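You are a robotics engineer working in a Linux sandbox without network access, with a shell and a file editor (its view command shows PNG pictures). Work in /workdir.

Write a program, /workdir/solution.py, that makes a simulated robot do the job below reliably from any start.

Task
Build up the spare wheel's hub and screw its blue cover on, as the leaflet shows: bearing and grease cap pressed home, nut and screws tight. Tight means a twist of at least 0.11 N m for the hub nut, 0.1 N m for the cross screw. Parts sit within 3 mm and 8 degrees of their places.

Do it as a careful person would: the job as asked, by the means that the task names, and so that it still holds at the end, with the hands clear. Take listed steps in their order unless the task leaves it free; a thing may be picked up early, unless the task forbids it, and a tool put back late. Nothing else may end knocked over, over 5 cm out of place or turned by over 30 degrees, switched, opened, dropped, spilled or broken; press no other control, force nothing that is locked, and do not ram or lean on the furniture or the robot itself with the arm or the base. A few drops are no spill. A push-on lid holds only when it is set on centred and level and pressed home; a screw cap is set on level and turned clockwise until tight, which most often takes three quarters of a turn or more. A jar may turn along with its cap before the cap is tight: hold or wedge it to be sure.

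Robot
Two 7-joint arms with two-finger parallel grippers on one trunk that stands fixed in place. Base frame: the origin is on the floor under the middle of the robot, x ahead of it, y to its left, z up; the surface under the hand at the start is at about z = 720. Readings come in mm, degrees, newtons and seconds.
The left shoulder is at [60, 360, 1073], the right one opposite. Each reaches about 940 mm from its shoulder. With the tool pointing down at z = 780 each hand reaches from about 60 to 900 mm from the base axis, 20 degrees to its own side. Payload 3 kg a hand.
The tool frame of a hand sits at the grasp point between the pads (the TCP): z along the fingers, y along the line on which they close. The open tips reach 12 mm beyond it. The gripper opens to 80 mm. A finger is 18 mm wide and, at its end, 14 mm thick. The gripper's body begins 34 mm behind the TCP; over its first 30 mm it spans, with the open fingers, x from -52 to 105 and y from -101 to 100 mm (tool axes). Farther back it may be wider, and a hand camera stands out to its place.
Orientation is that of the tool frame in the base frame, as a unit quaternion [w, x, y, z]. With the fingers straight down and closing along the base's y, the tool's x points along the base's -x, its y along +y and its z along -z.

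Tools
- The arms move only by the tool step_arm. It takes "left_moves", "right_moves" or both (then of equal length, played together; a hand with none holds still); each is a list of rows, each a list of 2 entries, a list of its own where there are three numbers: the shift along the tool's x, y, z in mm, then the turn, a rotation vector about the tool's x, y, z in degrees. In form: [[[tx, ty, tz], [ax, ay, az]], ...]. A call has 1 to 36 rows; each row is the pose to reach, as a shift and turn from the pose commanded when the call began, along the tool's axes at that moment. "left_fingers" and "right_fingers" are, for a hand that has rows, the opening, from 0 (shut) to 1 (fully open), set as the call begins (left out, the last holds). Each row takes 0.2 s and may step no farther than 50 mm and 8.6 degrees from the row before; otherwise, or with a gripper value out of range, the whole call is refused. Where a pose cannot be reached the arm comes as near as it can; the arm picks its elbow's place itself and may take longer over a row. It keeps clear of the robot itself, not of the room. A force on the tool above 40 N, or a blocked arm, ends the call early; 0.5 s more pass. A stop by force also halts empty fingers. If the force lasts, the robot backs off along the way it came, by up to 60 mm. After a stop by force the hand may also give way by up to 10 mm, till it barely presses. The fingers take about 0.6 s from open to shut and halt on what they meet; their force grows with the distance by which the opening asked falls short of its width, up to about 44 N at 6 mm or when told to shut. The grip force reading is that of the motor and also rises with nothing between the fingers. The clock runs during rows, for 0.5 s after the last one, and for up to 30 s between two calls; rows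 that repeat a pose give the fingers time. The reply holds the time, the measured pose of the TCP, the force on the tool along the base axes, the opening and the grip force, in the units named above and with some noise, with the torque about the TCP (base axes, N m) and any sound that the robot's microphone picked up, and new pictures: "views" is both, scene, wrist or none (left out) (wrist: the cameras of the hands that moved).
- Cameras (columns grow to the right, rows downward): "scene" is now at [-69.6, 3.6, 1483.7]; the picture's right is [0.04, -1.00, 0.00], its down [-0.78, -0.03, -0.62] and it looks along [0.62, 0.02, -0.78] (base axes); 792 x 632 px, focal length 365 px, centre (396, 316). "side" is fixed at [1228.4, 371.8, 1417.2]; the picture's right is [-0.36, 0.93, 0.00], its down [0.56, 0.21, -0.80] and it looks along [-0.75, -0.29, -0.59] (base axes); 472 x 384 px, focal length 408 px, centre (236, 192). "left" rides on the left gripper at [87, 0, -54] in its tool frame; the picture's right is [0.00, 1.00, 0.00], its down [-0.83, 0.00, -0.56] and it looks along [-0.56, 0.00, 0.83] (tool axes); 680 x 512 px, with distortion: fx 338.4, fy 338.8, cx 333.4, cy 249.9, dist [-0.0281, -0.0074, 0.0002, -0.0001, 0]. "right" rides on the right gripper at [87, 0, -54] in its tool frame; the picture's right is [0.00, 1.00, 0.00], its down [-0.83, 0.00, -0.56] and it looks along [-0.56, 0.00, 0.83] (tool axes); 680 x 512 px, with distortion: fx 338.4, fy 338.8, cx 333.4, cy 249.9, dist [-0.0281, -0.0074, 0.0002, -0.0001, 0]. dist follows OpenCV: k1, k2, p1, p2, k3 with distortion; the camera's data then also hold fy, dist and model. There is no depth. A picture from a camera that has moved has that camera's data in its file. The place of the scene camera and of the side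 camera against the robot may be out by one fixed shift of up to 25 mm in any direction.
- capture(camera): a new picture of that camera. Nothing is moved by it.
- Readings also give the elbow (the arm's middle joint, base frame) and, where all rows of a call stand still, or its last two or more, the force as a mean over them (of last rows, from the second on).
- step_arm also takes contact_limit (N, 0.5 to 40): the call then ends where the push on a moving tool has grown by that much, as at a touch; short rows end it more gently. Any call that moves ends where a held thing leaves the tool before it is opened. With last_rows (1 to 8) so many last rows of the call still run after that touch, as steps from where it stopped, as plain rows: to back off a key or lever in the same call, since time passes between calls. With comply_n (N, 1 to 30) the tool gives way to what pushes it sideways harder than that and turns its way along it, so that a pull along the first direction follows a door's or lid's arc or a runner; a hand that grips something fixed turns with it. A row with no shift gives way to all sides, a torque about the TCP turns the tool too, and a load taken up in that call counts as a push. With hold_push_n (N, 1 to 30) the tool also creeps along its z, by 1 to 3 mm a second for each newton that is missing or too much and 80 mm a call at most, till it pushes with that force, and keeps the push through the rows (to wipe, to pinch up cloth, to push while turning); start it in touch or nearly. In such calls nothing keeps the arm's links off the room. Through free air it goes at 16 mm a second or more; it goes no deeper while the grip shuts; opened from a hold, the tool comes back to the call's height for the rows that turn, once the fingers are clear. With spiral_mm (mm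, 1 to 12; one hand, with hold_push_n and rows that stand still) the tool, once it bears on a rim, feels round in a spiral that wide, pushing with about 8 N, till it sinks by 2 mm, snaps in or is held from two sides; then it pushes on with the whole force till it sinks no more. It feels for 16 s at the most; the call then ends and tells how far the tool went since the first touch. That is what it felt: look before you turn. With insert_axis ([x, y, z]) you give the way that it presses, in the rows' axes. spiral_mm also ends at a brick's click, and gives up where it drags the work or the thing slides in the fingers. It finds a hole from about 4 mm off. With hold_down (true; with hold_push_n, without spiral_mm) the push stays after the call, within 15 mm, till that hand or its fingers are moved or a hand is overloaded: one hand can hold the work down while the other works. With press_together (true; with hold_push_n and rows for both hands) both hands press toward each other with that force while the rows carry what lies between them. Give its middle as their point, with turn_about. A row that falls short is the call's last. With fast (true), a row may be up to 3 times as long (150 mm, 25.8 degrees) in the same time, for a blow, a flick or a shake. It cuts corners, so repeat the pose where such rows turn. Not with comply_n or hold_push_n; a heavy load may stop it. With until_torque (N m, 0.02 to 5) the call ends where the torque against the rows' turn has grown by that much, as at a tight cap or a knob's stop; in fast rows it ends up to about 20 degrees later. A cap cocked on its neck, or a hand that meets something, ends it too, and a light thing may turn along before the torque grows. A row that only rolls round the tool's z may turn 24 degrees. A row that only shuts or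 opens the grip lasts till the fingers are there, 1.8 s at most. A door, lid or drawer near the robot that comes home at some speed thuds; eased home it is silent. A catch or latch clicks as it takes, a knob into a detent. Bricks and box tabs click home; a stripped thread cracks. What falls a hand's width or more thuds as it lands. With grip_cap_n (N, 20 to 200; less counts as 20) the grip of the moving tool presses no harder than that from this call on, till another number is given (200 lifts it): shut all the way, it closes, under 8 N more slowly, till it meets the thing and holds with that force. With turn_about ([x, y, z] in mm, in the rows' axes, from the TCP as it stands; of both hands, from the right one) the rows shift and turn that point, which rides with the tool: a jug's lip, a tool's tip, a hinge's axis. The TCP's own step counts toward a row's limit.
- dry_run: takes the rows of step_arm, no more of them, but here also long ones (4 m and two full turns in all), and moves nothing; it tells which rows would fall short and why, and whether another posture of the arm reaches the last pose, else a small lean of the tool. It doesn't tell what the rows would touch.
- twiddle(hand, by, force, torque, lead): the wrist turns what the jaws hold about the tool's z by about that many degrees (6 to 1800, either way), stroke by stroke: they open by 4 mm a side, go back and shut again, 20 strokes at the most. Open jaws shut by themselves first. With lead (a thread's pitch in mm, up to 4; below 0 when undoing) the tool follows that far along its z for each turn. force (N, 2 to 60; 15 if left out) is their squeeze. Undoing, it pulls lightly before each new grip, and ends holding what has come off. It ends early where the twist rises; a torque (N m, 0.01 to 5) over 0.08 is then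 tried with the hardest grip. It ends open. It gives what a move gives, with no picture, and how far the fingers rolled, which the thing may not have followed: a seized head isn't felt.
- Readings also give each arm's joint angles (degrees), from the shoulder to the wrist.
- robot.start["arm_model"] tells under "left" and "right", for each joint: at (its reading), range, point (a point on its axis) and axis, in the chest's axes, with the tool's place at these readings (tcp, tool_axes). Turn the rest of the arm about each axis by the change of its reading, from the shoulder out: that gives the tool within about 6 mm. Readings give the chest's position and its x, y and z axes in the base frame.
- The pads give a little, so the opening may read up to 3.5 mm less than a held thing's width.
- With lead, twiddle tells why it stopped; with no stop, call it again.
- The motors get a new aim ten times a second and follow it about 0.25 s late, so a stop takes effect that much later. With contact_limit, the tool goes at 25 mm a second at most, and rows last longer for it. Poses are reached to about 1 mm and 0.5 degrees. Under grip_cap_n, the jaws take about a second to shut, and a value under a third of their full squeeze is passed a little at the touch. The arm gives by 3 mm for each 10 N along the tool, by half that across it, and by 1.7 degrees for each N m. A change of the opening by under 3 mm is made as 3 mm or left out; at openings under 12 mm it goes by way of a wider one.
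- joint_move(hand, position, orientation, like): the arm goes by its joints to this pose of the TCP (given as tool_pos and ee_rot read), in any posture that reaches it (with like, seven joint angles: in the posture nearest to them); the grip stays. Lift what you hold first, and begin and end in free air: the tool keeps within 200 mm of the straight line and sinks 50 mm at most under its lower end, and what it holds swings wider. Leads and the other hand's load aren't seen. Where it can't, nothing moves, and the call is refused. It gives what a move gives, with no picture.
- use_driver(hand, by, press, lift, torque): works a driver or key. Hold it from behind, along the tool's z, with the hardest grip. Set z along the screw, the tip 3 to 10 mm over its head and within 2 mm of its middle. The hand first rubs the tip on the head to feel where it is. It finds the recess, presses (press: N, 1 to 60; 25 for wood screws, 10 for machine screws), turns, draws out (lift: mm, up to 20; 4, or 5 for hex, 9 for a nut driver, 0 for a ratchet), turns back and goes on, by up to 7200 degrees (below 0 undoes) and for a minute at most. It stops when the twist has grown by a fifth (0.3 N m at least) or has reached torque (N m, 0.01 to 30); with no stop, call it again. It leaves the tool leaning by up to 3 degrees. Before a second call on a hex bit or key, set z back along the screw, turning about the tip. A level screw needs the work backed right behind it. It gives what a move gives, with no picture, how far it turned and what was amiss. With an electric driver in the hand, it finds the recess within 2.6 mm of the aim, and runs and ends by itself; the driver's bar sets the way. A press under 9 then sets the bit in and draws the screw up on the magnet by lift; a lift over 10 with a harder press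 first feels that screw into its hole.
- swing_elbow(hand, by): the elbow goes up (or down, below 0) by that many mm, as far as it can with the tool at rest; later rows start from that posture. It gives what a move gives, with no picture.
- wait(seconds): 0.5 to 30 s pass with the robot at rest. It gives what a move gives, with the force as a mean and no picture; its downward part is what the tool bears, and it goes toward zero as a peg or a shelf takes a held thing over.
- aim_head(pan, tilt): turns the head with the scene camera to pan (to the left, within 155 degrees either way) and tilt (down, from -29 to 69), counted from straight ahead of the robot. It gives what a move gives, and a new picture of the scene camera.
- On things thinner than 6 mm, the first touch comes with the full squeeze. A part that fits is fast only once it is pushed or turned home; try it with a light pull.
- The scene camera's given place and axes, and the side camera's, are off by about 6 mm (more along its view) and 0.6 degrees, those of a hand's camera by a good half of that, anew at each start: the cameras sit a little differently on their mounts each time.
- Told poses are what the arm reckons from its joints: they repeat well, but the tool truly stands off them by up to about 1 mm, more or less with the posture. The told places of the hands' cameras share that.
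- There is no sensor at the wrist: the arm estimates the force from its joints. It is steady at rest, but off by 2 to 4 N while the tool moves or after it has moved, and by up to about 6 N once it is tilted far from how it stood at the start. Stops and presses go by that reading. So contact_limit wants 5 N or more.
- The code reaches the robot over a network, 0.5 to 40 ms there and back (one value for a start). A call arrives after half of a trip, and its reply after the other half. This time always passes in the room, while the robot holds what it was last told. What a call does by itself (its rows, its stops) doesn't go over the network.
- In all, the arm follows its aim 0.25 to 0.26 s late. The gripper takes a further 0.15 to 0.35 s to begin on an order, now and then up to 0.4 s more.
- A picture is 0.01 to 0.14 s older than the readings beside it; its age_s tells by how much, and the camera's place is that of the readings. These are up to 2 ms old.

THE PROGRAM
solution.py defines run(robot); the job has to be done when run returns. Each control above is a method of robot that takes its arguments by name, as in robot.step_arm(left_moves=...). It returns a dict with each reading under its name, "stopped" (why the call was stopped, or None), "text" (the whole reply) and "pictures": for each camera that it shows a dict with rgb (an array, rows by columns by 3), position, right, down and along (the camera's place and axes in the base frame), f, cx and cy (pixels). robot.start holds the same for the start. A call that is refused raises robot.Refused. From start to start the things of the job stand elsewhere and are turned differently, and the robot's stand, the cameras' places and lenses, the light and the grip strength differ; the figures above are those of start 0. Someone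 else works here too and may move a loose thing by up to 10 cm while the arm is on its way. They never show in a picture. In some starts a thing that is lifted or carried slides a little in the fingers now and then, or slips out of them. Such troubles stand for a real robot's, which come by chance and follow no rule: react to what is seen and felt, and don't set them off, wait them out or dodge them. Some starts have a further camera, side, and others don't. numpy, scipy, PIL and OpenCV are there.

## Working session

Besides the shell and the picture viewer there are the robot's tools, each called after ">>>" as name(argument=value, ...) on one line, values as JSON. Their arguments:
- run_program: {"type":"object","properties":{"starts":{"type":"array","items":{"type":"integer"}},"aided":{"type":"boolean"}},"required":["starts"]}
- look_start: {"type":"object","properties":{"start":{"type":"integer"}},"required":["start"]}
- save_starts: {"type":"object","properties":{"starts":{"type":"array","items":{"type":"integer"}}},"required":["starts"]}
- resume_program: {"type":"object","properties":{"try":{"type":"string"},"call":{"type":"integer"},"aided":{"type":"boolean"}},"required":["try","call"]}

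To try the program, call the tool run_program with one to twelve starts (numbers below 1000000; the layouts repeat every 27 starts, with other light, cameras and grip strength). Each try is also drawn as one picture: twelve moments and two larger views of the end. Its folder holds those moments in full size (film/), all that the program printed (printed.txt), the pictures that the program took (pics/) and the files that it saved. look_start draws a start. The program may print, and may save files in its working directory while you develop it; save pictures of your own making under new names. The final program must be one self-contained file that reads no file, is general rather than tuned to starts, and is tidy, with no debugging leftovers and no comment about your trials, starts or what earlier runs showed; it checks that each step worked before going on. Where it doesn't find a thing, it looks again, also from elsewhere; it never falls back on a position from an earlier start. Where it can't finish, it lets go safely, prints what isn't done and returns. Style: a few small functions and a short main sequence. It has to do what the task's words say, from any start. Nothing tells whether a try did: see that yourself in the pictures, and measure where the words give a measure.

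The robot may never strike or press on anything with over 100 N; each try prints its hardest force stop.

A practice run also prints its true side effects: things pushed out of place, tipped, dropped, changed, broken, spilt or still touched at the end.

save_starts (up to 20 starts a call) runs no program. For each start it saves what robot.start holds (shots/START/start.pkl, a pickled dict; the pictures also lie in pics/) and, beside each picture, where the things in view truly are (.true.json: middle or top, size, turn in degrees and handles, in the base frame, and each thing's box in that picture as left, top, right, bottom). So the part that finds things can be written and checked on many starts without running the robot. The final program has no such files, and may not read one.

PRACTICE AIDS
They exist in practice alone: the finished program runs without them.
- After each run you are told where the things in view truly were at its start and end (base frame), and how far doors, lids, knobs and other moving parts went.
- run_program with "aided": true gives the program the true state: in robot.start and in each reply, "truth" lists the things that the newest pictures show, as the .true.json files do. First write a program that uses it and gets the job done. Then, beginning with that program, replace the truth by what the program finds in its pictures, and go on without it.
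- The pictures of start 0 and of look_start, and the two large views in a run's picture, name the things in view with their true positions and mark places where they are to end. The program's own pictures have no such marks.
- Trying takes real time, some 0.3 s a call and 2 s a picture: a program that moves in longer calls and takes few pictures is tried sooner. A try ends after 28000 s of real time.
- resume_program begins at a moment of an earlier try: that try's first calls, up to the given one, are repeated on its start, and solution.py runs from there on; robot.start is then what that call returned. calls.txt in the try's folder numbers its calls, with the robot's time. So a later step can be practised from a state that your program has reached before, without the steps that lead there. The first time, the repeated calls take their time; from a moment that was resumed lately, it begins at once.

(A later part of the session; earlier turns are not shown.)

>>> run_program(starts=[100,101,102,103,104,105,106,107,108,109,110,111], aided=false)

```text
start 100: the program ran to its end; ended at 1580 s after 909 calls; force stops 0; side effects: none; picture: runs/070_start100/film.png
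truly, at the start (base frame, mm): spacer middle [484.0, 457.0, 737.0], turned -158.0 degrees; dust seal middle [582.0, 515.0, 735.0], turned -59.0 degrees; axle washer middle [562.0, 395.0, 743.0], turned -90.0 degrees; rubber bush middle [388.0, 478.0, 737.0], turned 6.0 degrees; rubber bush middle [363.0, 573.0, 737.0], turned 27.0 degrees; rubber bush middle [718.0, 423.0, 725.0], turned -94.0 degrees; rubber bush middle [660.0, 397.0, 737.0], turned -66.0 degrees; blue cover middle [452.0, -250.0, 772.0], turned -90.0 degrees; ball bearing middle [576.0, 458.0, 737.0], turned 68.0 degrees; hub nut middle [681.0, 465.0, 730.0], turned 105.0 degrees; grease cap middle [488.0, 554.0, 751.0], turned 159.0 degrees; cross screw middle [639.0, 562.0, 736.0], turned 116.0 degrees; cross screw middle [374.0, 529.0, 736.0], turned 154.0 degrees; cross screw middle [432.0, 436.0, 743.0], turned -90.0 degrees; cross screw middle [432.0, 389.0, 743.0], turned -90.0 degrees; spare wheel middle [437.0, 115.0, 779.0], turned -90.0 degrees
truly, at the end (base frame, mm): spacer middle [437.0, 115.0, 798.0], turned -159.0 degrees; dust seal middle [437.0, 115.0, 797.0], turned -82.0 degrees; axle washer middle [437.0, 115.0, 805.0], turned -95.0 degrees; rubber bush middle [510.0, 189.0, 816.0], turned -61.0 degrees; rubber bush middle [363.0, 41.0, 816.0], turned 90.0 degrees; rubber bush middle [510.0, 42.0, 816.0], turned -38.0 degrees; rubber bush middle [363.0, 189.0, 816.0], turned -150.0 degrees; blue cover middle [438.0, 116.0, 836.0], turned -90.0 degrees; ball bearing middle [437.0, 115.0, 788.0], turned 66.0 degrees; hub nut middle [437.0, 115.0, 811.0], turned 89.0 degrees; grease cap middle [437.0, 115.0, 803.0], turned -116.0 degrees; cross screw middle [510.0, 189.0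, 816.0], turned -29.0 degrees; cross screw middle [363.0, 41.0, 816.0], turned 106.0 degrees; cross screw middle [510.0, 42.0, 816.0], turned 85.0 degrees; cross screwdriver middle [337.0, 441.0, 747.0], turned 90.0 degrees; old engine middle [585.0, -706.0, 852.0], turned -90.0 degrees
the bearing lies elsewhere: trying again
The hub is built up and the cover is screwed on.

start 101: the program ran to its end; ended at 2148 s after 1248 calls; force stops 0; side effects: none; picture: runs/070_start101/film.png
truly, at the start (base frame, mm): spacer middle [722.0, 405.0, 737.0], turned -90.0 degrees; dust seal middle [773.0, 528.0, 730.0], turned -178.0 degrees; axle washer middle [662.0, 345.0, 743.0], turned -90.0 degrees; rubber bush middle [724.0, 534.0, 728.0], turned 0.0 degrees; rubber bush middle [486.0, 534.0, 728.0], turned -1.0 degrees; rubber bush middle [820.0, 330.0, 725.0], turned 112.0 degrees; rubber bush middle [658.0, 384.0, 737.0], turned 100.0 degrees; blue cover middle [552.0, -300.0, 772.0], turned -90.0 degrees; ball bearing middle [722.0, 345.0, 737.0], turned -90.0 degrees; hub nut middle [807.0, 401.0, 725.0], turned -28.0 degrees; grease cap middle [725.0, 468.0, 751.0], turned -101.0 degrees; cross screw middle [518.0, 533.0, 724.0], turned 106.0 degrees; cross screw middle [479.0, 420.0, 736.0], turned 73.0 degrees; cross screw middle [532.0, 386.0, 743.0], turned -90.0 degrees; cross screw middle [537.0, 312.0, 736.0], turned -51.0 degrees; spare wheel middle [537.0, 65.0, 779.0], turned -90.0 degrees
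truly, at the end (base frame, mm): spacer middle [537.0, 64.0, 798.0], turned -90.0 degrees; dust seal middle [537.0, 64.0, 797.0], turned -62.0 degrees; axle washer middle [537.0, 64.0, 805.0], turned -85.0 degrees; rubber bush middle [610.0, 138.0, 816.0], turned 0.0 degrees; rubber bush middle [463.0, -9.0, 816.0], turned -154.0 degrees; rubber bush middle [610.0, -9.0, 816.0], turned -176.0 degrees; rubber bush middle [463.0, 138.0, 816.0], turned 161.0 degrees; blue cover middle [538.0, 64.0, 837.0], turned -90.0 degrees; ball bearing middle [537.0, 65.0, 788.0], turned -100.0 degrees; hub nut middle [537.0, 65.0, 811.0], turned -57.0 degrees; grease cap middle [537.0, 65.0, 803.0], turned -134.0 degrees; cross screw middle [610.0, -9.0, 817.0], turned 123.0 degrees; cross screwdriver middle [443.0, 389.0, 747.0], turned 88.0 degrees; old engine middle [685.0, -756.0, 852.0], turned -90.0 degrees
the grease cap lies elsewhere: trying again
the rubber bush lies elsewhere: trying again
The hub is built up and the cover is screwed on.

start 102: the program ran to its end; ended at 1623 s after 916 calls; force stops 1, the hardest at 40 N; side effects: none; picture: runs/070_start102/film.png
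truly, at the start (base frame, mm): spacer middle [622.0, 505.0, 737.0], turned -90.0 degrees; dust seal middle [673.0, 567.0, 732.0], turned -72.0 degrees; axle washer middle [562.0, 445.0, 743.0], turned -90.0 degrees; rubber bush middle [532.0, 565.0, 737.0], turned 26.0 degrees; rubber bush middle [503.0, 633.0, 726.0], turned -100.0 degrees; rubber bush middle [647.0, 406.0, 737.0], turned 61.0 degrees; rubber bush middle [685.0, 483.0, 725.0], turned -58.0 degrees; blue cover middle [452.0, -200.0, 772.0], turned -90.0 degrees; ball bearing middle [622.0, 445.0, 737.0], turned -90.0 degrees; hub nut middle [562.0, 505.0, 737.0], turned -90.0 degrees; grease cap middle [589.0, 560.0, 751.0], turned -11.0 degrees; cross screw middle [413.0, 605.0, 736.0], turned 166.0 degrees; cross screw middle [681.0, 521.0, 724.0], turned -8.0 degrees; cross screw middle [432.0, 486.0, 743.0], turned -90.0 degrees; cross screw middle [432.0, 439.0, 743.0], turned -90.0 degrees; cross screwdriver middle [337.0, 490.0, 747.0], turned 90.0 degrees
truly, at the end (base frame, mm): spacer middle [437.0, 165.0, 798.0], turned -93.0 degrees; dust seal middle [436.0, 164.0, 797.0], turned 49.0 degrees; axle washer middle [437.0, 164.0, 805.0], turned -90.0 degrees; rubber bush middle [363.0, 92.0, 816.0], turned -13.0 degrees; rubber bush middle [511.0, 92.0, 816.0], turned 93.0 degrees; rubber bush middle [363.0, 238.0, 816.0], turned -90.0 degrees; blue cover middle [439.0, 165.0, 836.0], turned -90.0 degrees; ball bearing middle [437.0, 165.0, 788.0], turned -111.0 degrees; hub nut middle [437.0, 165.0, 811.0], turned -106.0 degrees; grease cap middle [437.0, 165.0, 803.0], turned -31.0 degrees; cross screw middle [511.0, 238.0, 816.0], turned 44.0 degrees; cross screw middle [363.0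, 91.0, 816.0], turned -61.0 degrees; cross screw middle [511.0, 91.0, 816.0], turned 96.0 degrees; cross screwdriver middle [334.0, 484.0, 745.0], turned 95.0 degrees; old engine middle [585.0, -656.0, 852.0], turned -90.0 degrees
The hub is built up and the cover is screwed on.

start 103: the program ran to its end; ended at 1560 s after 929 calls; force stops 0; side effects: none; picture: runs/070_start103/film.png
truly, at the start (base frame, mm): spacer middle [772.0, 405.0, 737.0], turned -90.0 degrees; dust seal middle [807.0, 452.0, 735.0], turned -179.0 degrees; axle washer middle [712.0, 345.0, 743.0], turned -90.0 degrees; rubber bush middle [671.0, 417.0, 737.0], turned -180.0 degrees; rubber bush middle [748.0, 523.0, 737.0], turned 136.0 degrees; rubber bush middle [736.0, 310.0, 737.0], turned -96.0 degrees; rubber bush middle [773.0, 345.0, 737.0], turned -110.0 degrees; blue cover middle [602.0, -300.0, 772.0], turned -90.0 degrees; ball bearing middle [825.0, 357.0, 733.0], turned 125.0 degrees; hub nut middle [712.0, 405.0, 737.0], turned -90.0 degrees; grease cap middle [693.0, 516.0, 751.0], turned 83.0 degrees; cross screw middle [595.0, 523.0, 735.0], turned 88.0 degrees; cross screw middle [609.0, 426.0, 736.0], turned 159.0 degrees; cross screw middle [582.0, 386.0, 743.0], turned -90.0 degrees; cross screw middle [582.0, 339.0, 743.0], turned -90.0 degrees; spare wheel middle [587.0, 65.0, 779.0], turned -90.0 degrees
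truly, at the end (base frame, mm): spacer middle [587.0, 64.0, 798.0], turned -85.0 degrees; dust seal middle [587.0, 64.0, 797.0], turned 158.0 degrees; axle washer middle [587.0, 64.0, 805.0], turned -85.0 degrees; rubber bush middle [513.0, 138.0, 816.0], turned 165.0 degrees; rubber bush middle [513.0, -9.0, 816.0], turned -61.0 degrees; rubber bush middle [660.0, 138.0, 816.0], turned -90.0 degrees; rubber bush middle [660.0, -9.0, 816.0], turned -123.0 degrees; blue cover middle [588.0, 64.0, 837.0], turned -90.0 degrees; ball bearing middle [587.0, 64.0, 788.0], turned -9.0 degrees; hub nut middle [587.0, 64.0, 811.0], turned 131.0 degrees; grease cap middle [587.0, 64.0, 803.0], turned -163.0 degrees; cross screw middle [661.0, 138.0, 816.0], turned 26.0 degrees; cross screw middle [513.0, -9.0, 816.0], turned 65.0 degrees; cross screw middle [660.0, -9.0, 816.0], turned 72.0 degrees; cross screwdriver middle [485.0, 389.0, 747.0], turned 89.0 degrees; old engine middle [736.0, -756.0, 852.0], turned -90.0 degrees
the screw lies elsewhere: trying again
a part slipped out: trying again
The hub is built up and the cover is screwed on.

start 104: the program ran to its end; ended at 2577 s after 1544 calls; force stops 1, the hardest at 40 N; side effects: none; picture: runs/070_start104/film.png
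truly, at the start (base frame, mm): spacer middle [632.0, 449.0, 737.0], turned 169.0 degrees; dust seal middle [672.0, 515.0, 735.0], turned -90.0 degrees; axle washer middle [612.0, 395.0, 743.0], turned -90.0 degrees; rubber bush middle [711.0, 530.0, 737.0], turned 104.0 degrees; rubber bush middle [484.0, 584.0, 728.0], turned 138.0 degrees; rubber bush middle [584.0, 450.0, 737.0], turned -134.0 degrees; rubber bush middle [591.0, 358.0, 737.0], turned 65.0 degrees; blue cover middle [502.0, -250.0, 772.0], turned -90.0 degrees; ball bearing middle [724.0, 408.0, 733.0], turned -81.0 degrees; hub nut middle [774.0, 380.0, 725.0], turned 171.0 degrees; grease cap middle [535.0, 512.0, 751.0], turned -8.0 degrees; cross screw middle [546.0, 582.0, 724.0], turned 124.0 degrees; cross screw middle [604.0, 572.0, 736.0], turned 169.0 degrees; cross screw middle [492.0, 354.0, 736.0], turned -40.0 degrees; cross screw middle [482.0, 389.0, 743.0], turned -90.0 degrees; cross screwdriver middle [387.0, 440.0, 747.0], turned 90.0 degrees
truly, at the end (base frame, mm): dust seal middle [487.0, 115.0, 797.0], turned -110.0 degrees; axle washer middle [487.0, 115.0, 805.0], turned -90.0 degrees; rubber bush middle [560.0, 189.0, 816.0], turned -14.0 degrees; rubber bush middle [560.0, 42.0, 816.0], turned -93.0 degrees; rubber bush middle [413.0, 189.0, 816.0], turned -30.0 degrees; blue cover middle [488.0, 114.0, 836.0], turned -90.0 degrees; grease cap middle [487.0, 115.0, 803.0], turned -28.0 degrees; cross screw middle [560.0, 41.0, 816.0], turned 74.0 degrees; cross screwdriver middle [392.0, 438.0, 744.0], turned 87.0 degrees; old engine middle [636.0, -706.0, 852.0], turned -90.0 degrees
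the rubber bush lies elsewhere: trying again
a part slipped out: trying again
a part slipped out: trying again
the screw lies elsewhere: trying again
a part slipped out: trying again
the screwdriver lies elsewhere: trying again
Stopped because a screw does not get tight. Not done: tighten screw 1, tighten screw 2, tighten screw 3, tighten screw 4, lay the screwdriver back, draw the hand back

start 105: the program ran to its end; ended at 1928 s after 1142 calls; force stops 0; side effects: none; picture: runs/070_start105/film.png
truly, at the start (base frame, mm): spacer middle [697.0, 449.0, 737.0], turned -88.0 degrees; dust seal middle [700.0, 564.0, 735.0], turned -100.0 degrees; axle washer middle [612.0, 395.0, 743.0], turned -90.0 degrees; rubber bush middle [449.0, 573.0, 737.0], turned -170.0 degrees; rubber bush middle [518.0, 508.0, 737.0], turned 62.0 degrees; rubber bush middle [567.0, 453.0, 737.0], turned 179.0 degrees; rubber bush middle [624.0, 441.0, 737.0], turned 20.0 degrees; blue cover middle [502.0, -250.0, 772.0], turned -90.0 degrees; ball bearing middle [699.0, 385.0, 737.0], turned -7.0 degrees; hub nut middle [751.0, 411.0, 725.0], turned -98.0 degrees; grease cap middle [591.0, 517.0, 751.0], turned 89.0 degrees; cross screw middle [579.0, 590.0, 724.0], turned -121.0 degrees; cross screw middle [653.0, 487.0, 736.0], turned -25.0 degrees; cross screw middle [482.0, 436.0, 743.0], turned -90.0 degrees; cross screw middle [482.0, 389.0, 743.0], turned -90.0 degrees; spare wheel middle [487.0, 115.0, 779.0], turned -90.0 degrees
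truly, at the end (base frame, mm): spacer middle [487.0, 115.0, 798.0], turned -88.0 degrees; dust seal middle [486.0, 116.0, 797.0], turned 41.0 degrees; axle washer middle [487.0, 115.0, 805.0], turned -91.0 degrees; rubber bush middle [413.0, 41.0, 816.0], turned -75.0 degrees; rubber bush middle [560.0, 41.0, 816.0], turned 90.0 degrees; rubber bush middle [413.0, 189.0, 816.0], turned 125.0 degrees; blue cover middle [488.0, 115.0, 836.0], turned -90.0 degrees; ball bearing middle [487.0, 115.0, 788.0], turned -7.0 degrees; hub nut middle [487.0, 115.0, 811.0], turned 52.0 degrees; grease cap middle [487.0, 115.0, 803.0], turned 68.0 degrees; cross screw middle [413.0, 41.0, 816.0], turned -99.0 degrees; cross screw middle [560.0, 188.0, 816.0], turned -32.0 degrees; cross screw middle [560.0, 41.0, 816.0], turned 91.0 degrees; cross screwdriver middle [389.0, 435.0, 747.0], turned 90.0 degrees; old engine middle [635.0, -706.0, 852.0], turned -90.0 degrees
a part slipped out: trying again
a part slipped out: trying again
a part slipped out: trying again
The hub is built up and the cover is screwed on.

start 106: the program ran to its end; ended at 1616 s after 951 calls; force stops 0; side effects: none; picture: runs/070_start106/film.png
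truly, at the start (base frame, mm): spacer middle [672.0, 405.0, 737.0], turned -90.0 degrees; dust seal middle [589.0, 414.0, 735.0], turned -79.0 degrees; axle washer middle [612.0, 345.0, 743.0], turned -90.0 degrees; rubber bush middle [431.0, 476.0, 737.0], turned -106.0 degrees; rubber bush middle [633.0, 418.0, 737.0], turned -148.0 degrees; rubber bush middle [537.0, 386.0, 737.0], turned -90.0 degrees; rubber bush middle [727.0, 399.0, 725.0], turned -166.0 degrees; blue cover middle [502.0, -300.0, 772.0], turned -90.0 degrees; ball bearing middle [704.0, 350.0, 737.0], turned -121.0 degrees; hub nut middle [776.0, 410.0, 725.0], turned -130.0 degrees; grease cap middle [602.0, 524.0, 751.0], turned -107.0 degrees; cross screw middle [459.0, 441.0, 736.0], turned 66.0 degrees; cross screw middle [505.0, 485.0, 736.0], turned 174.0 degrees; cross screw middle [452.0, 403.0, 736.0], turned -125.0 degrees; cross screw middle [482.0, 339.0, 743.0], turned -90.0 degrees; spare wheel middle [487.0, 65.0, 779.0], turned -90.0 degrees
truly, at the end (base frame, mm): spacer middle [487.0, 65.0, 798.0], turned -96.0 degrees; dust seal middle [487.0, 65.0, 797.0], turned -76.0 degrees; axle washer middle [487.0, 65.0, 805.0], turned -85.0 degrees; rubber bush middle [561.0, 139.0, 816.0], turned 180.0 degrees; rubber bush middle [413.0, 138.0, 816.0], turned -115.0 degrees; rubber bush middle [561.0, -8.0, 816.0], turned -179.0 degrees; rubber bush middle [413.0, -9.0, 816.0], turned -121.0 degrees; blue cover middle [489.0, 65.0, 837.0], turned -90.0 degrees; ball bearing middle [487.0, 65.0, 788.0], turned -121.0 degrees; hub nut middle [487.0, 65.0, 811.0], turned -130.0 degrees; grease cap middle [487.0, 65.0, 803.0], turned -7.0 degrees; cross screw middle [561.0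, 139.0, 817.0], turned 65.0 degrees; cross screw middle [414.0, -9.0, 817.0], turned 42.0 degrees; cross screw middle [413.0, 138.0, 817.0], turned -139.0 degrees; cross screw middle [561.0, -9.0, 817.0], turned 59.0 degrees; cross screwdriver middle [382.0, 389.0, 745.0], turned 92.0 degrees
The hub is built up and the cover is screwed on.

start 107: the program ran to its end; ended at 1508 s after 874 calls; force stops 2, the hardest at 40 N; side effects: none; picture: runs/070_start107/film.png
truly, at the start (base frame, mm): spacer middle [665.0, 370.0, 737.0], turned -3.0 degrees; dust seal middle [622.0, 562.0, 735.0], turned 47.0 degrees; axle washer middle [562.0, 395.0, 743.0], turned -90.0 degrees; rubber bush middle [401.0, 538.0, 737.0], turned 56.0 degrees; rubber bush middle [651.0, 511.0, 737.0], turned -150.0 degrees; rubber bush middle [608.0, 353.0, 737.0], turned 90.0 degrees; rubber bush middle [577.0, 428.0, 737.0], turned 177.0 degrees; blue cover middle [452.0, -250.0, 772.0], turned -90.0 degrees; ball bearing middle [720.0, 423.0, 725.0], turned 126.0 degrees; hub nut middle [662.0, 424.0, 737.0], turned 169.0 degrees; grease cap middle [554.0, 525.0, 751.0], turned -90.0 degrees; cross screw middle [480.0, 524.0, 736.0], turned 43.0 degrees; cross screw middle [400.0, 480.0, 736.0], turned -8.0 degrees; cross screw middle [432.0, 436.0, 743.0], turned -90.0 degrees; cross screw middle [390.0, 451.0, 736.0], turned 180.0 degrees; spare wheel middle [437.0, 115.0, 779.0], turned -90.0 degrees
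truly, at the end (base frame, mm): spacer middle [437.0, 115.0, 798.0], turned -3.0 degrees; dust seal middle [436.0, 115.0, 797.0], turned 94.0 degrees; axle washer middle [437.0, 115.0, 805.0], turned -96.0 degrees; rubber bush middle [363.0, 42.0, 816.0], turned 160.0 degrees; rubber bush middle [363.0, 189.0, 816.0], turned -87.0 degrees; rubber bush middle [510.0, 42.0, 816.0], turned 176.0 degrees; rubber bush middle [511.0, 189.0, 816.0], turned 125.0 degrees; blue cover middle [439.0, 114.0, 836.0], turned -90.0 degrees; ball bearing middle [437.0, 115.0, 788.0], turned 121.0 degrees; hub nut middle [437.0, 115.0, 811.0], turned 129.0 degrees; grease cap middle [437.0, 115.0, 803.0], turned -120.0 degrees; cross screw middle [511.0, 42.0, 816.0], turned 58.0 degrees; cross screwdriver middle [342.0, 438.0, 747.0], turned 91.0 degrees; old engine middle [586.0, -706.0, 852.0], turned -90.0 degrees
the rubber bush lies elsewhere: trying again
The hub is built up and the cover is screwed on.

start 108: the program ran to its end; ended at 2020 s after 1175 calls; force stops 6, the hardest at 40 N; side effects: none; picture: runs/070_start108/film.png
truly, at the start (base frame, mm): spacer middle [676.0, 323.0, 730.0], turned -28.0 degrees; dust seal middle [672.0, 513.0, 732.0], turned 8.0 degrees; axle washer middle [562.0, 345.0, 743.0], turned -90.0 degrees; rubber bush middle [559.0, 419.0, 737.0], turned -46.0 degrees; rubber bush middle [521.0, 426.0, 737.0], turned -29.0 degrees; rubber bush middle [487.0, 386.0, 737.0], turned -90.0 degrees; rubber bush middle [623.0, 382.0, 737.0], turned 146.0 degrees; blue cover middle [452.0, -300.0, 772.0], turned -90.0 degrees; ball bearing middle [721.0, 325.0, 725.0], turned 6.0 degrees; hub nut middle [603.0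, 328.0, 737.0], turned 59.0 degrees; grease cap middle [562.0, 509.0, 751.0], turned -149.0 degrees; cross screw middle [510.0, 536.0, 724.0], turned 71.0 degrees; cross screw middle [662.0, 472.0, 734.0], turned 106.0 degrees; cross screw middle [404.0, 402.0, 736.0], turned -45.0 degrees; cross screw middle [432.0, 339.0, 743.0], turned -90.0 degrees; spare wheel middle [437.0, 65.0, 779.0], turned -90.0 degrees
truly, at the end (base frame, mm): spacer middle [437.0, 65.0, 798.0], turned -124.0 degrees; dust seal middle [437.0, 65.0, 797.0], turned -28.0 degrees; axle washer middle [437.0, 64.0, 805.0], turned -85.0 degrees; rubber bush middle [511.0, 139.0, 816.0], turned -86.0 degrees; rubber bush middle [363.0, 138.0, 816.0], turned -124.0 degrees; rubber bush middle [363.0, -9.0, 816.0], turned 28.0 degrees; rubber bush middle [510.0, -9.0, 816.0], turned -132.0 degrees; blue cover middle [439.0, 65.0, 837.0], turned -90.0 degrees; ball bearing middle [437.0, 65.0, 788.0], turned 11.0 degrees; hub nut middle [437.0, 65.0, 811.0], turned 180.0 degrees; grease cap middle [437.0, 65.0, 803.0], turned 97.0 degrees; cross screw middle [364.0, -9.0, 817.0], turned 178.0 degrees; cross screw middle [511.0, 138.0, 817.0], turned 79.0 degrees; cross screw middle [511.0, -9.0, 817.0], turned 43.0 degrees; cross screwdriver middle [340.0, 389.0, 747.0], turned 90.0 degrees; old engine middle [586.0, -756.0, 852.0], turned -90.0 degrees
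a part slipped out: trying again
the rubber bush lies elsewhere: trying again
the screw lies elsewhere: trying again
The hub is built up and the cover is screwed on.

start 109: the program ran to its end; ended at 2518 s after 1362 calls; force stops 1, the hardest at 40 N; side effects: none; picture: runs/070_start109/film.png
truly, at the start (base frame, mm): spacer middle [622.0, 405.0, 737.0], turned -90.0 degrees; dust seal middle [646.0, 473.0, 735.0], turned -31.0 degrees; axle washer middle [562.0, 345.0, 743.0], turned -90.0 degrees; rubber bush middle [491.0, 503.0, 737.0], turned 35.0 degrees; rubber bush middle [379.0, 534.0, 725.0], turned -73.0 degrees; rubber bush middle [522.0, 307.0, 737.0], turned -91.0 degrees; rubber bush middle [719.0, 329.0, 725.0], turned 108.0 degrees; blue cover middle [452.0, -300.0, 772.0], turned -90.0 degrees; ball bearing middle [623.0, 317.0, 737.0], turned 79.0 degrees; hub nut middle [562.0, 405.0, 737.0], turned -90.0 degrees; grease cap middle [397.0, 433.0, 751.0], turned 9.0 degrees; cross screw middle [523.0, 473.0, 736.0], turned -157.0 degrees; cross screw middle [568.0, 536.0, 731.0], turned 61.0 degrees; cross screw middle [432.0, 386.0, 743.0], turned -90.0 degrees; cross screw middle [432.0, 339.0, 743.0], turned -90.0 degrees; cross screwdriver middle [337.0, 390.0, 747.0], turned 90.0 degrees
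truly, at the end (base frame, mm): spacer middle [437.0, 65.0, 798.0], turned -113.0 degrees; dust seal middle [436.0, 66.0, 797.0], turned -64.0 degrees; axle washer middle [438.0, 65.0, 805.0], turned -94.0 degrees; rubber bush middle [510.0, -8.0, 816.0], turned 69.0 degrees; rubber bush middle [363.0, -8.0, 816.0], turned -87.0 degrees; rubber bush middle [364.0, 139.0, 816.0], turned 177.0 degrees; rubber bush middle [510.0, 139.0, 816.0], turned 90.0 degrees; blue cover middle [439.0, 65.0, 837.0], turned -90.0 degrees; ball bearing middle [437.0, 65.0, 788.0], turned 82.0 degrees; hub nut middle [437.0, 65.0, 811.0], turned -86.0 degrees; grease cap middle [437.0, 65.0, 803.0], turned -10.0 degrees; cross screw middle [510.0, 139.0, 817.0], turned 73.0 degrees; cross screw middle [364.0, -9.0, 816.0], turned -77.0 degrees; cross screw middle [363.0, 138.0, 817.0], turned 86.0 degrees; cross screw middle [511.0, -9.0, 816.0], turned 65.0 degrees; cross screwdriver middle [340.0, 386.0, 747.0], turned 90.0 degrees
the spacer lies elsewhere: trying again
the left arm found no way: trying again
the left arm found no way: trying again
the left arm found no way: trying again
the screw lies elsewhere: trying again
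The hub is built up and the cover is screwed on.

start 110: the program ran to its end; ended at 1733 s after 1011 calls; force stops 0; side effects: none; picture: runs/070_start110/film.png
truly, at the start (base frame, mm): spacer middle [720.0, 319.0, 737.0], turned -118.0 degrees; dust seal middle [743.0, 478.0, 735.0], turned 52.0 degrees; axle washer middle [662.0, 345.0, 743.0], turned -90.0 degrees; rubber bush middle [541.0, 517.0, 737.0], turned 63.0 degrees; rubber bush middle [762.0, 533.0, 725.0], turned -10.0 degrees; rubber bush middle [585.0, 408.0, 737.0], turned -45.0 degrees; rubber bush middle [587.0, 339.0, 737.0], turned -90.0 degrees; blue cover middle [552.0, -300.0, 772.0], turned -90.0 degrees; ball bearing middle [776.0, 351.0, 732.0], turned 27.0 degrees; hub nut middle [662.0, 405.0, 737.0], turned -90.0 degrees; grease cap middle [678.0, 511.0, 751.0], turned -90.0 degrees; cross screw middle [616.0, 488.0, 736.0], turned 112.0 degrees; cross screw middle [630.0, 437.0, 736.0], turned 50.0 degrees; cross screw middle [532.0, 386.0, 743.0], turned -90.0 degrees; cross screw middle [532.0, 339.0, 743.0], turned -90.0 degrees; spare wheel middle [537.0, 65.0, 779.0], turned -90.0 degrees
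truly, at the end (base frame, mm): spacer middle [537.0, 65.0, 798.0], turned -124.0 degrees; dust seal middle [537.0, 66.0, 797.0], turned 28.0 degrees; axle washer middle [537.0, 65.0, 805.0], turned -85.0 degrees; rubber bush middle [610.0, 139.0, 816.0], turned 18.0 degrees; rubber bush middle [463.0, -9.0, 816.0], turned 150.0 degrees; rubber bush middle [610.0, -8.0, 816.0], turned -9.0 degrees; rubber bush middle [463.0, 138.0, 816.0], turned -46.0 degrees; blue cover middle [538.0, 65.0, 837.0], turned -90.0 degrees; ball bearing middle [537.0, 65.0, 788.0], turned 161.0 degrees; hub nut middle [537.0, 65.0, 811.0], turned 15.0 degrees; grease cap middle [537.0, 65.0, 803.0], turned 0.0 degrees; cross screw middle [610.0, -9.0, 817.0], turned 3.0 degrees; cross screwdriver middle [439.0, 393.0, 747.0], turned 90.0 degrees; old engine middle [686.0, -756.0, 852.0], turned -90.0 degrees
a part slipped out: trying again
The hub is built up and the cover is screwed on.

start 111: the program ran to its end; ended at 2576 s after 1418 calls; force stops 1, the hardest at 40 N; side effects: none; picture: runs/070_start111/film.png
truly, at the start (base frame, mm): spacer middle [774.0, 423.0, 725.0], turned 54.0 degrees; dust seal middle [497.0, 580.0, 732.0], turned 32.0 degrees; axle washer middle [612.0, 395.0, 743.0], turned -90.0 degrees; rubber bush middle [677.0, 568.0, 737.0], turned -50.0 degrees; rubber bush middle [619.0, 498.0, 737.0], turned 73.0 degrees; rubber bush middle [771.0, 364.0, 725.0], turned -87.0 degrees; rubber bush middle [611.0, 438.0, 737.0], turned 46.0 degrees; blue cover middle [502.0, -250.0, 772.0], turned -90.0 degrees; ball bearing middle [685.0, 414.0, 737.0], turned -36.0 degrees; hub nut middle [734.0, 414.0, 725.0], turned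 -15.0 degrees; grease cap middle [593.0, 565.0, 751.0], turned 16.0 degrees; cross screw middle [401.0, 566.0, 736.0], turned 104.0 degrees; cross screw middle [433.0, 473.0, 736.0], turned 74.0 degrees; cross screw middle [482.0, 436.0, 743.0], turned -90.0 degrees; cross screw middle [482.0, 389.0, 743.0], turned -90.0 degrees; spare wheel middle [487.0, 115.0, 779.0], turned -90.0 degrees
truly, at the end (base frame, mm): spacer middle [487.0, 115.0, 798.0], turned 57.0 degrees; dust seal middle [486.0, 115.0, 797.0], turned 92.0 degrees; axle washer middle [487.0, 114.0, 805.0], turned -89.0 degrees; rubber bush middle [560.0, 188.0, 816.0], turned -152.0 degrees; rubber bush middle [561.0, 42.0, 816.0], turned 134.0 degrees; rubber bush middle [414.0, 41.0, 816.0], turned -150.0 degrees; rubber bush middle [414.0, 188.0, 816.0], turned 90.0 degrees; blue cover middle [488.0, 114.0, 836.0], turned -90.0 degrees; ball bearing middle [487.0, 115.0, 788.0], turned -35.0 degrees; hub nut middle [487.0, 115.0, 811.0], turned 39.0 degrees; grease cap middle [487.0, 115.0, 803.0], turned -31.0 degrees; cross screw middle [561.0, 41.0, 816.0], turned 119.0 degrees; cross screwdriver middle [389.0, 437.0, 747.0], turned 90.0 degrees; old engine middle [636.0, -706.0, 852.0], turned -90.0 degrees
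a part slipped out: trying again
the screwdriver lies elsewhere: trying again
the fingers missed the screwdriver: trying again
the screwdriver lies elsewhere: trying again
the screwdriver lies elsewhere: trying again
the screwdriver lay badly: trying again
the fingers missed the grease cap: trying again
the grease cap is upside down: trying again
the grease cap lies elsewhere: trying again
the rubber bush lies elsewhere: trying again
the screwdriver lies elsewhere: trying again
the screwdriver lies elsewhere: trying again
The hub is built up and the cover is screwed on.
```

```bash
cd /workdir; cp solution.py solution_070.py; rm -rf src_070; cp -r src src_070; ls runs/070_start104 runs/070_start104/film; ls runs/070_start104/pics | wc -l; ls runs/070_start104/pics | tail -30 | tr '\n' ' '; grep -n "use_driver" runs/070_start104/calls.txt; tail -5 runs/070_start104/calls.txt; head -c 600 runs/070_start104/printed.txt
```

```text
runs/070_start104:
calls.txt
film
film.png
pics
printed.txt
solution.py

runs/070_start104/film:
00_0s.png
01_75s.png
02_129s.png
03_249s.png
04_474s.png
05_651s.png
06_890s.png
07_1097s.png
08_1500s.png
09_2054s.png
10_2277s.png
11_2577s.png
370
912_left.json 912_left.png 915_left.json 915_left.png 918_left.json 918_left.png 922_left.json 922_left.png 941_left.json 941_left.png 945_left.json 945_left.png 956_left.json 956_left.png 959_left.json 959_left.png 962_left.json 962_left.png 965_left.json 965_left.png 968_left.json 968_left.png 980_left.json 980_left.png 982_left.json 982_left.png 984_left.json 984_left.png 988_left.json 988_left.png 1453:1453 2397.3 s use_driver
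1463:1463 2419.7 s use_driver
1480:1480 2453.1 s use_driver
1492:1492 2476.6 s use_driver
1509:1509 2509.8 s use_driver
1519:1519 2532.4 s use_driver
1540 2571.1 s joint_move
1541 2571.1 s capture
1542 2574.7 s joint_move
1543 2576.2 s step_arm
1544 2577.0 s joint_move
the rubber bush lies elsewhere: trying again
a part slipped out: trying again
a part slipped out: trying again
the screw lies elsewhere: trying again
a part slipped out: trying again
the screwdriver lies elsewhere: trying again
Stopped because a screw does not get tight. Not done: tighten screw 1, tighten screw 2, tighten screw 3, tighten screw 4, lay the screwdriver back, draw the hand back
```

View /workdir/runs/070_start104/film.png

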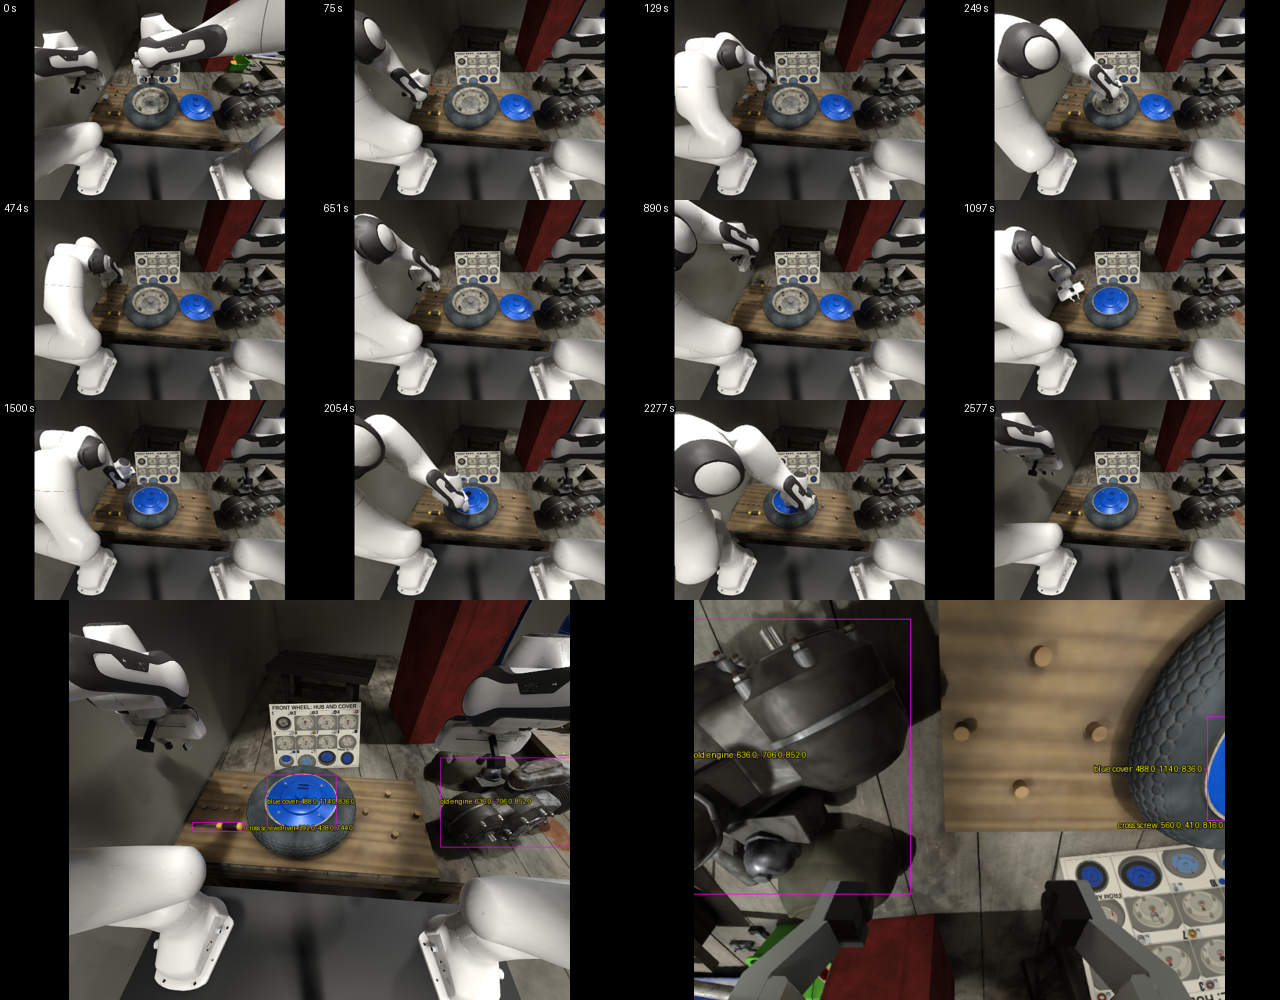

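```bash
cd /workdir; cat src/n_driver.py; cat runs/070_start104/printed.txt; grep -n "use_driver" runs/070_start104/calls.txt
```

```text
# ---------------------------------------------------------------- the screwdriver

HANDLE = 33.5


def tip_of(arm):
    return arm.held.offset + BLADE_TIP * arm.held.axis


def set_tip(arm, tip):
    arm.held.axis = unit(arm.held.pivot - tip)
    arm.held.offset = tip - BLADE_TIP * arm.held.axis


def driver_grasps(arm, part, alongs, pitches, yaws=(0,)):
    """Free grasps on the screwdriver as it lies, this far from its collar; the best first. Fingers that come down
    askew to it turn it as they shut."""
    site, options = arm.site, []
    others = [other for other in site.parts + site.fittings if other is not part]
    for (along, pitch, roll), yaw in product(grid(alongs, pitches, (0, 8, 15, -8, -15)), yaws):
        R = turn(Z, yaw) @ frame(-part.axis, -Z) @ turn(X, roll) @ turn(Y, -pitch)
        middle, width, skew = part.centre + along * part.axis, HANDLE if along >= 0 else 5., (yaw + 90) % 180 - 90
        span = (width + 18 * abs(np.sin(np.radians(skew)))) / np.cos(np.radians(skew))
        low = site.floor_distance(toes(middle[None], R[None], np.array([span]))).min()
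        depth, axis = max((1.2 - low) / -R[2, 2], 3), turn(Z, skew) @ part.axis
        if depth > 8.5 or span > 68:
            continue
        grasp = Grasp(Part(DRIVER, middle - along * axis, axis), middle - depth * R[:, 2], R, width, along >= 0)
        grasp.part, grasp.pivot, grasp.opening = part, depth * Z, span + 10
        if all(min(room(site, grasp.before(back), R, grasp.opening, others)) > 2.4 for back in (0, 20, 50)):
            tried = sum(norm(grasp.p - failed.p) + 20 * norm((R - failed.R).ravel()) < 3 for failed in site.failures)
            cost = 5 * tried + depth / 2 + (abs(pitch) + abs(skew)) / 20 + abs(along - alongs[0]) / 10
            options.append((cost, grasp))
    options.sort(key=lambda option: option[0])
    for batch in range(0, len(options), 30):
        priced = [(cost + arm.effort(grasp.p, grasp.R) + arm.effort(grasp.before(50), grasp.R), grasp)
                  for cost, grasp in options[batch:batch + 30]]
        yield from (grasp for cost, grasp in sorted(priced, key=lambda option: option[0]) if np.isfinite(cost))


def clear_lane(site):
    """The screwdriver as it would lie on the free strip of board beside the screws' stands."""
    return Part(DRIVER, site.at(STANDS[0][0] - 65, 311, BOARD + 12.3), site.axes @ tilted(86.5, -90))


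def homeward_grasp(arm, part, home):
    """Any grasp on the fallen screwdriver and a tool pose that lays it at its home; None if there is none."""
    for yaws in ((0, 180), (25, -25, 155, -155), (45, -45, 135, -135, 62, -62, 118, -118)):
        for grasp in driver_grasps(arm, part, (45, 60, 75, 0, -30, -60, -90), (0, 20, -20, 35, -35), yaws):
            R = frame(Z, home.axis) @ frame(Z, grasp.R @ grasp.axis).T @ grasp.R
            p = home.centre + Z - R @ grasp.offset
            if room(arm.site, p, R, grasp.width + 10, [])[0] > 2.4 and np.isfinite(arm.effort(p, R)):
                grasp.pivot = None
                return grasp, (p, R)


def carry_driver_home(arm, part):
    """Moves the screwdriver from where it has fallen to where it lay."""
    home = arm.site.driver_home or clear_lane(arm.site)
    plan = homeward_grasp(arm, part, home)
    if not plan:
        raise GiveUp('the screwdriver is out of reach')
    take(arm, plan[0])
    lower(arm, plan[1], 8, 20)
    let_go(arm)
    look_for(arm, {DRIVER: 1}, home.centre)


def swivel_poses(arm, foot, R, first, last):
    """Tool poses that end with the axes R and keep the blade's tip on a foot, while the blade leans from a first to a
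    last angle about R's y. The screwdriver then swivels between the pads. The first pose is a little way off."""
    pivot, blade, poses = arm.held.pivot, tip_of(arm) - arm.held.pivot, []
    for share, gap in zip(np.r_[0, np.linspace(0, 1, 12)], np.r_[25, np.zeros(12)]):
        axes = R @ turn(Y, (first - angle_about(Y, Z, blade)) * max(1 - 1.4 * share, 0))
        way = R @ turn(Y, first + share * (last - first)) @ Z
        poses.append((foot - (norm(blade) + gap) * way - axes @ pivot, axes))
    return poses


def swivel(arm, foot, poses):
    """Tells whether the swivel ran to its end."""
    arm.go(*poses[0])
    arm.move(*poses[1], step=5, contact_limit=15)
    done = True
    for stretch in poses[2:4], poses[4:7], poses[7:]:
        arm.tuck_elbow()
        done = done and arm.follow(stretch, contact_limit=20)
    pivot, arm.held.measured = arm.held.pivot, False
    set_tip(arm, pivot + unit((foot - arm.p) @ arm.R - pivot) * norm(tip_of(arm) - pivot))
    return done


def point_down(arm):
    """Swivels the screwdriver till it points along the fingers, by leaning its blade lightly on the tyre's side."""
    site, options = arm.site, []
    for heading in np.arange(45., 100, 7.5):
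        foot = site.at(0, 0, DISC - 4) + (TYRE + 2.5) * tilted(90, heading)
        poses = swivel_poses(arm, foot, facing(heading), 62, 0)
        clear = min(room(site, p, R, arm.opening, [])[0] for p, R in poses)
        effort = arm.effort(*poses[0]) + np.median([arm.effort(*pose) for pose in poses[4::4]])
        options.append((effort + (max(35 - clear, 0) / 10) ** 2, heading, foot, poses))
    _, heading, foot, poses = min(options)
    done = swivel(arm, foot, poses)
    arm.move(arm.p + 25 * tilted(80, heading), step=10)
    if not done:
        raise Retry('the screwdriver did not swivel')


def take_driver(arm):
    """Brings the screwdriver into the hand, pointing along the fingers, unless it is there."""
    if not arm.held:
        part = parts_of(arm, DRIVER)[0]
        grasp = next(driver_grasps(arm, part, (60, 56), (0, 10, 20)), None)
        if not grasp:
            carry_driver_home(arm, part)
            raise Retry('the screwdriver lay badly')
        take(arm, grasp)
        arm.move(arm.p + 30 * Z, step=15)
    if arm.held.axis[2] > -.9:
        point_down(arm)
    if not arm.held.measured:
        measure_tip(arm)
    if abs(tip_of(arm)[0]) > 12:
        lay_driver_down(arm)
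        raise Retry('the screwdriver sat askew in the hand')


def laying_plans(arm):
    """Places from the screwdriver's home to the open board, with a foot and the poses that lay it down there."""
    site, home, lane = arm.site, arm.site.driver_home, clear_lane(arm.site)
    for share in (0, .2, .4, .7, 1):
        part = Part(DRIVER, home.centre + share * (lane.centre - home.centre),
                    unit(home.axis + share * (lane.axis - home.axis)))
        for grasp in islice(driver_grasps(arm, part, (60,), (0, 10, 20)), 3):
            foot = grasp.p + grasp.R @ (grasp.pivot - norm(tip_of(arm) - arm.held.pivot) * grasp.axis)
            foot[2], last = site.ground(foot) + 2, angle_about(Y, Z, -grasp.axis)
            poses = swivel_poses(arm, foot, grasp.R, last - 57, last - 1.8)
            if all(np.isfinite(arm.effort(*pose)) for pose in poses[:3] + poses[4::4]):
                yield part.centre, foot, poses


def lay_driver_down(arm):
    """Puts the held screwdriver down tip first, and lets it swivel down flat."""
    plan = next(laying_plans(arm), None)
    if not plan:
        raise GiveUp('there is no room to put the screwdriver down')
    swivel(arm, *plan[1:])
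    let_go(arm)
    look_for(arm, {DRIVER: 1}, plan[0])


def at_home(site, part):
    home = site.driver_home
    return home and norm(part.centre - home.centre) < 25 and angle(part.axis, home.axis) < 15


def lay_driver_back(arm):
    """Sees to it that the screwdriver lies where it did."""
    site = arm.site
    if arm.held:
        lay_driver_down(arm)
    if site.driver_out and not at_home(site, parts_of(arm, DRIVER)[0]):
        carry_driver_home(arm, parts_of(arm, DRIVER)[0])
        if not at_home(site, parts_of(arm, DRIVER)[0]):
            raise Retry('the screwdriver has rolled away')
    site.driver_out = False


def see_tip(arm, view, reach):
    """Finds the blade's tip in a picture, by the four sides of its black end. Tells whether they were clear."""
    pivot, blade = arm.held.pivot, tip_of(arm) - arm.held.pivot
    swings, sideways = grid(np.arange(-reach, reach, .2), np.arange(-4, 4, .2)).T
    tips = pivot + turn(Y, np.degrees(swings / norm(blade))) @ blade + sideways[:, None] * Y
    sides = ((grid((-2.5, -1.7, -.9), (-3,), (0,)), -Y), (grid((-2.5, -1.7, -.9), (3,), (0,)), Y),
             (grid((0,), (-2, -1.2, 1.2, 2), (0,)), X), (grid((-2.7,), (-1, 0, 1), (0,)), -X))

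    def light(points):
        return sample(view.log.mean(2), view.project(arm.p + (tips[:, None] + points) @ arm.R.T)).mean(1)
    steps = np.array([light(side + .7 * out) - light(side - .7 * out) for side, out in sides])
    best = (np.sign(steps) * np.sqrt(np.abs(steps))).sum(0).argmax()
    if steps[:, best].min() > .04:
        set_tip(arm, tips[best])
        return True
    return False


def measure_tip(arm):
    """Finds the held driver's length by touching the board, and its tip in a picture."""
    place, R = free_places(arm.site)[0] * [1, 1, 0] + BOARD * Z, facing(angle_about(Z, Y, arm.R[:, 1]))
    arm.go(place + 30 * Z - R @ tip_of(arm), R)
    view = arm.look()
    if not see_tip(arm, view, 12):
        see_tip(arm, view, 50)
    tip = tip_of(arm)
    arm.move(place + 12 * Z - R @ tip, R, step=10)
    if abs(tip[0]) < 12 and arm.feel(place - 14 * Z - R @ tip, step=1):
        set_tip(arm, np.r_[tip[:2], arm.p[2] - BOARD + .3])
    arm.move(arm.p + 12 * Z)
    see_tip(arm, arm.look(), 12)
    arm.held.measured = True


def aim_driver(arm, post):
    """Measures a screw's head and the driver's tip, and brings the tip over the head. Returns the head."""
    head, R = arm.site.at(*post, FLANGE + 4), facing(40)
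    arm.go(head + 15 * Z + 18 * unit(arm.site.at(0, 0, head[2]) - head) - R @ tip_of(arm), R)
    view = arm.look()
    head = find_round(view, head - 2.5 * Z, 5.)[0] + 2.5 * Z
    see_tip(arm, view, 7)
    arm.move(head + 7 * Z - R @ tip_of(arm), R)
    arm.settle(head + 7 * Z - R @ tip_of(arm), R, .4, lever=tip_of(arm)[2])
    return head


def draw_out(arm, idle):
    """Lifts the driver out of a screw's head. A twist, read against the idle one, may wedge it there."""
    top = arm.p[2] + 18
    for attempt in range(9):
        twist = arm.moment[2] - idle
        if (abs(twist) < .25 or attempt % 3 == 2) and not arm.feel(arm.p + (top - arm.p[2]) * Z, force=10):
            return
        arm.rows([[np.zeros(3), -2 * np.sign(arm.moment[2] - idle) * Z]] * 2, turn_about=tip_of(arm).tolist())
    raise GiveUp('the screwdriver is stuck in a screw')


def tighten(arm, post):
    """Drives a screw till the twist rises with the tip in its head."""
    for attempt in range(6):
        take_driver(arm)
        head, idle = aim_driver(arm, post), arm.moment[2]
        arm.read(arm.robot.use_driver(hand=arm.side, by=2400, press=12, lift=4, torque=.35))
        reach = arm.p + arm.R @ tip_of(arm) - head
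        tight = 'twist has grown' in str(arm.stopped) and reach[2] < 0 and norm(reach[:2]) < 5
        draw_out(arm, idle)
        if tight:
            return
        if attempt % 2:
            measure_tip(arm)
    raise GiveUp('a screw does not get tight')
the rubber bush lies elsewhere: trying again
a part slipped out: trying again
a part slipped out: trying again
the screw lies elsewhere: trying again
a part slipped out: trying again
the screwdriver lies elsewhere: trying again
Stopped because a screw does not get tight. Not done: tighten screw 1, tighten screw 2, tighten screw 3, tighten screw 4, lay the screwdriver back, draw the hand back
1453:1453 2397.3 s use_driver
1463:1463 2419.7 s use_driver
1480:1480 2453.1 s use_driver
1492:1492 2476.6 s use_driver
1509:1509 2509.8 s use_driver
1519:1519 2532.4 s use_driver
```

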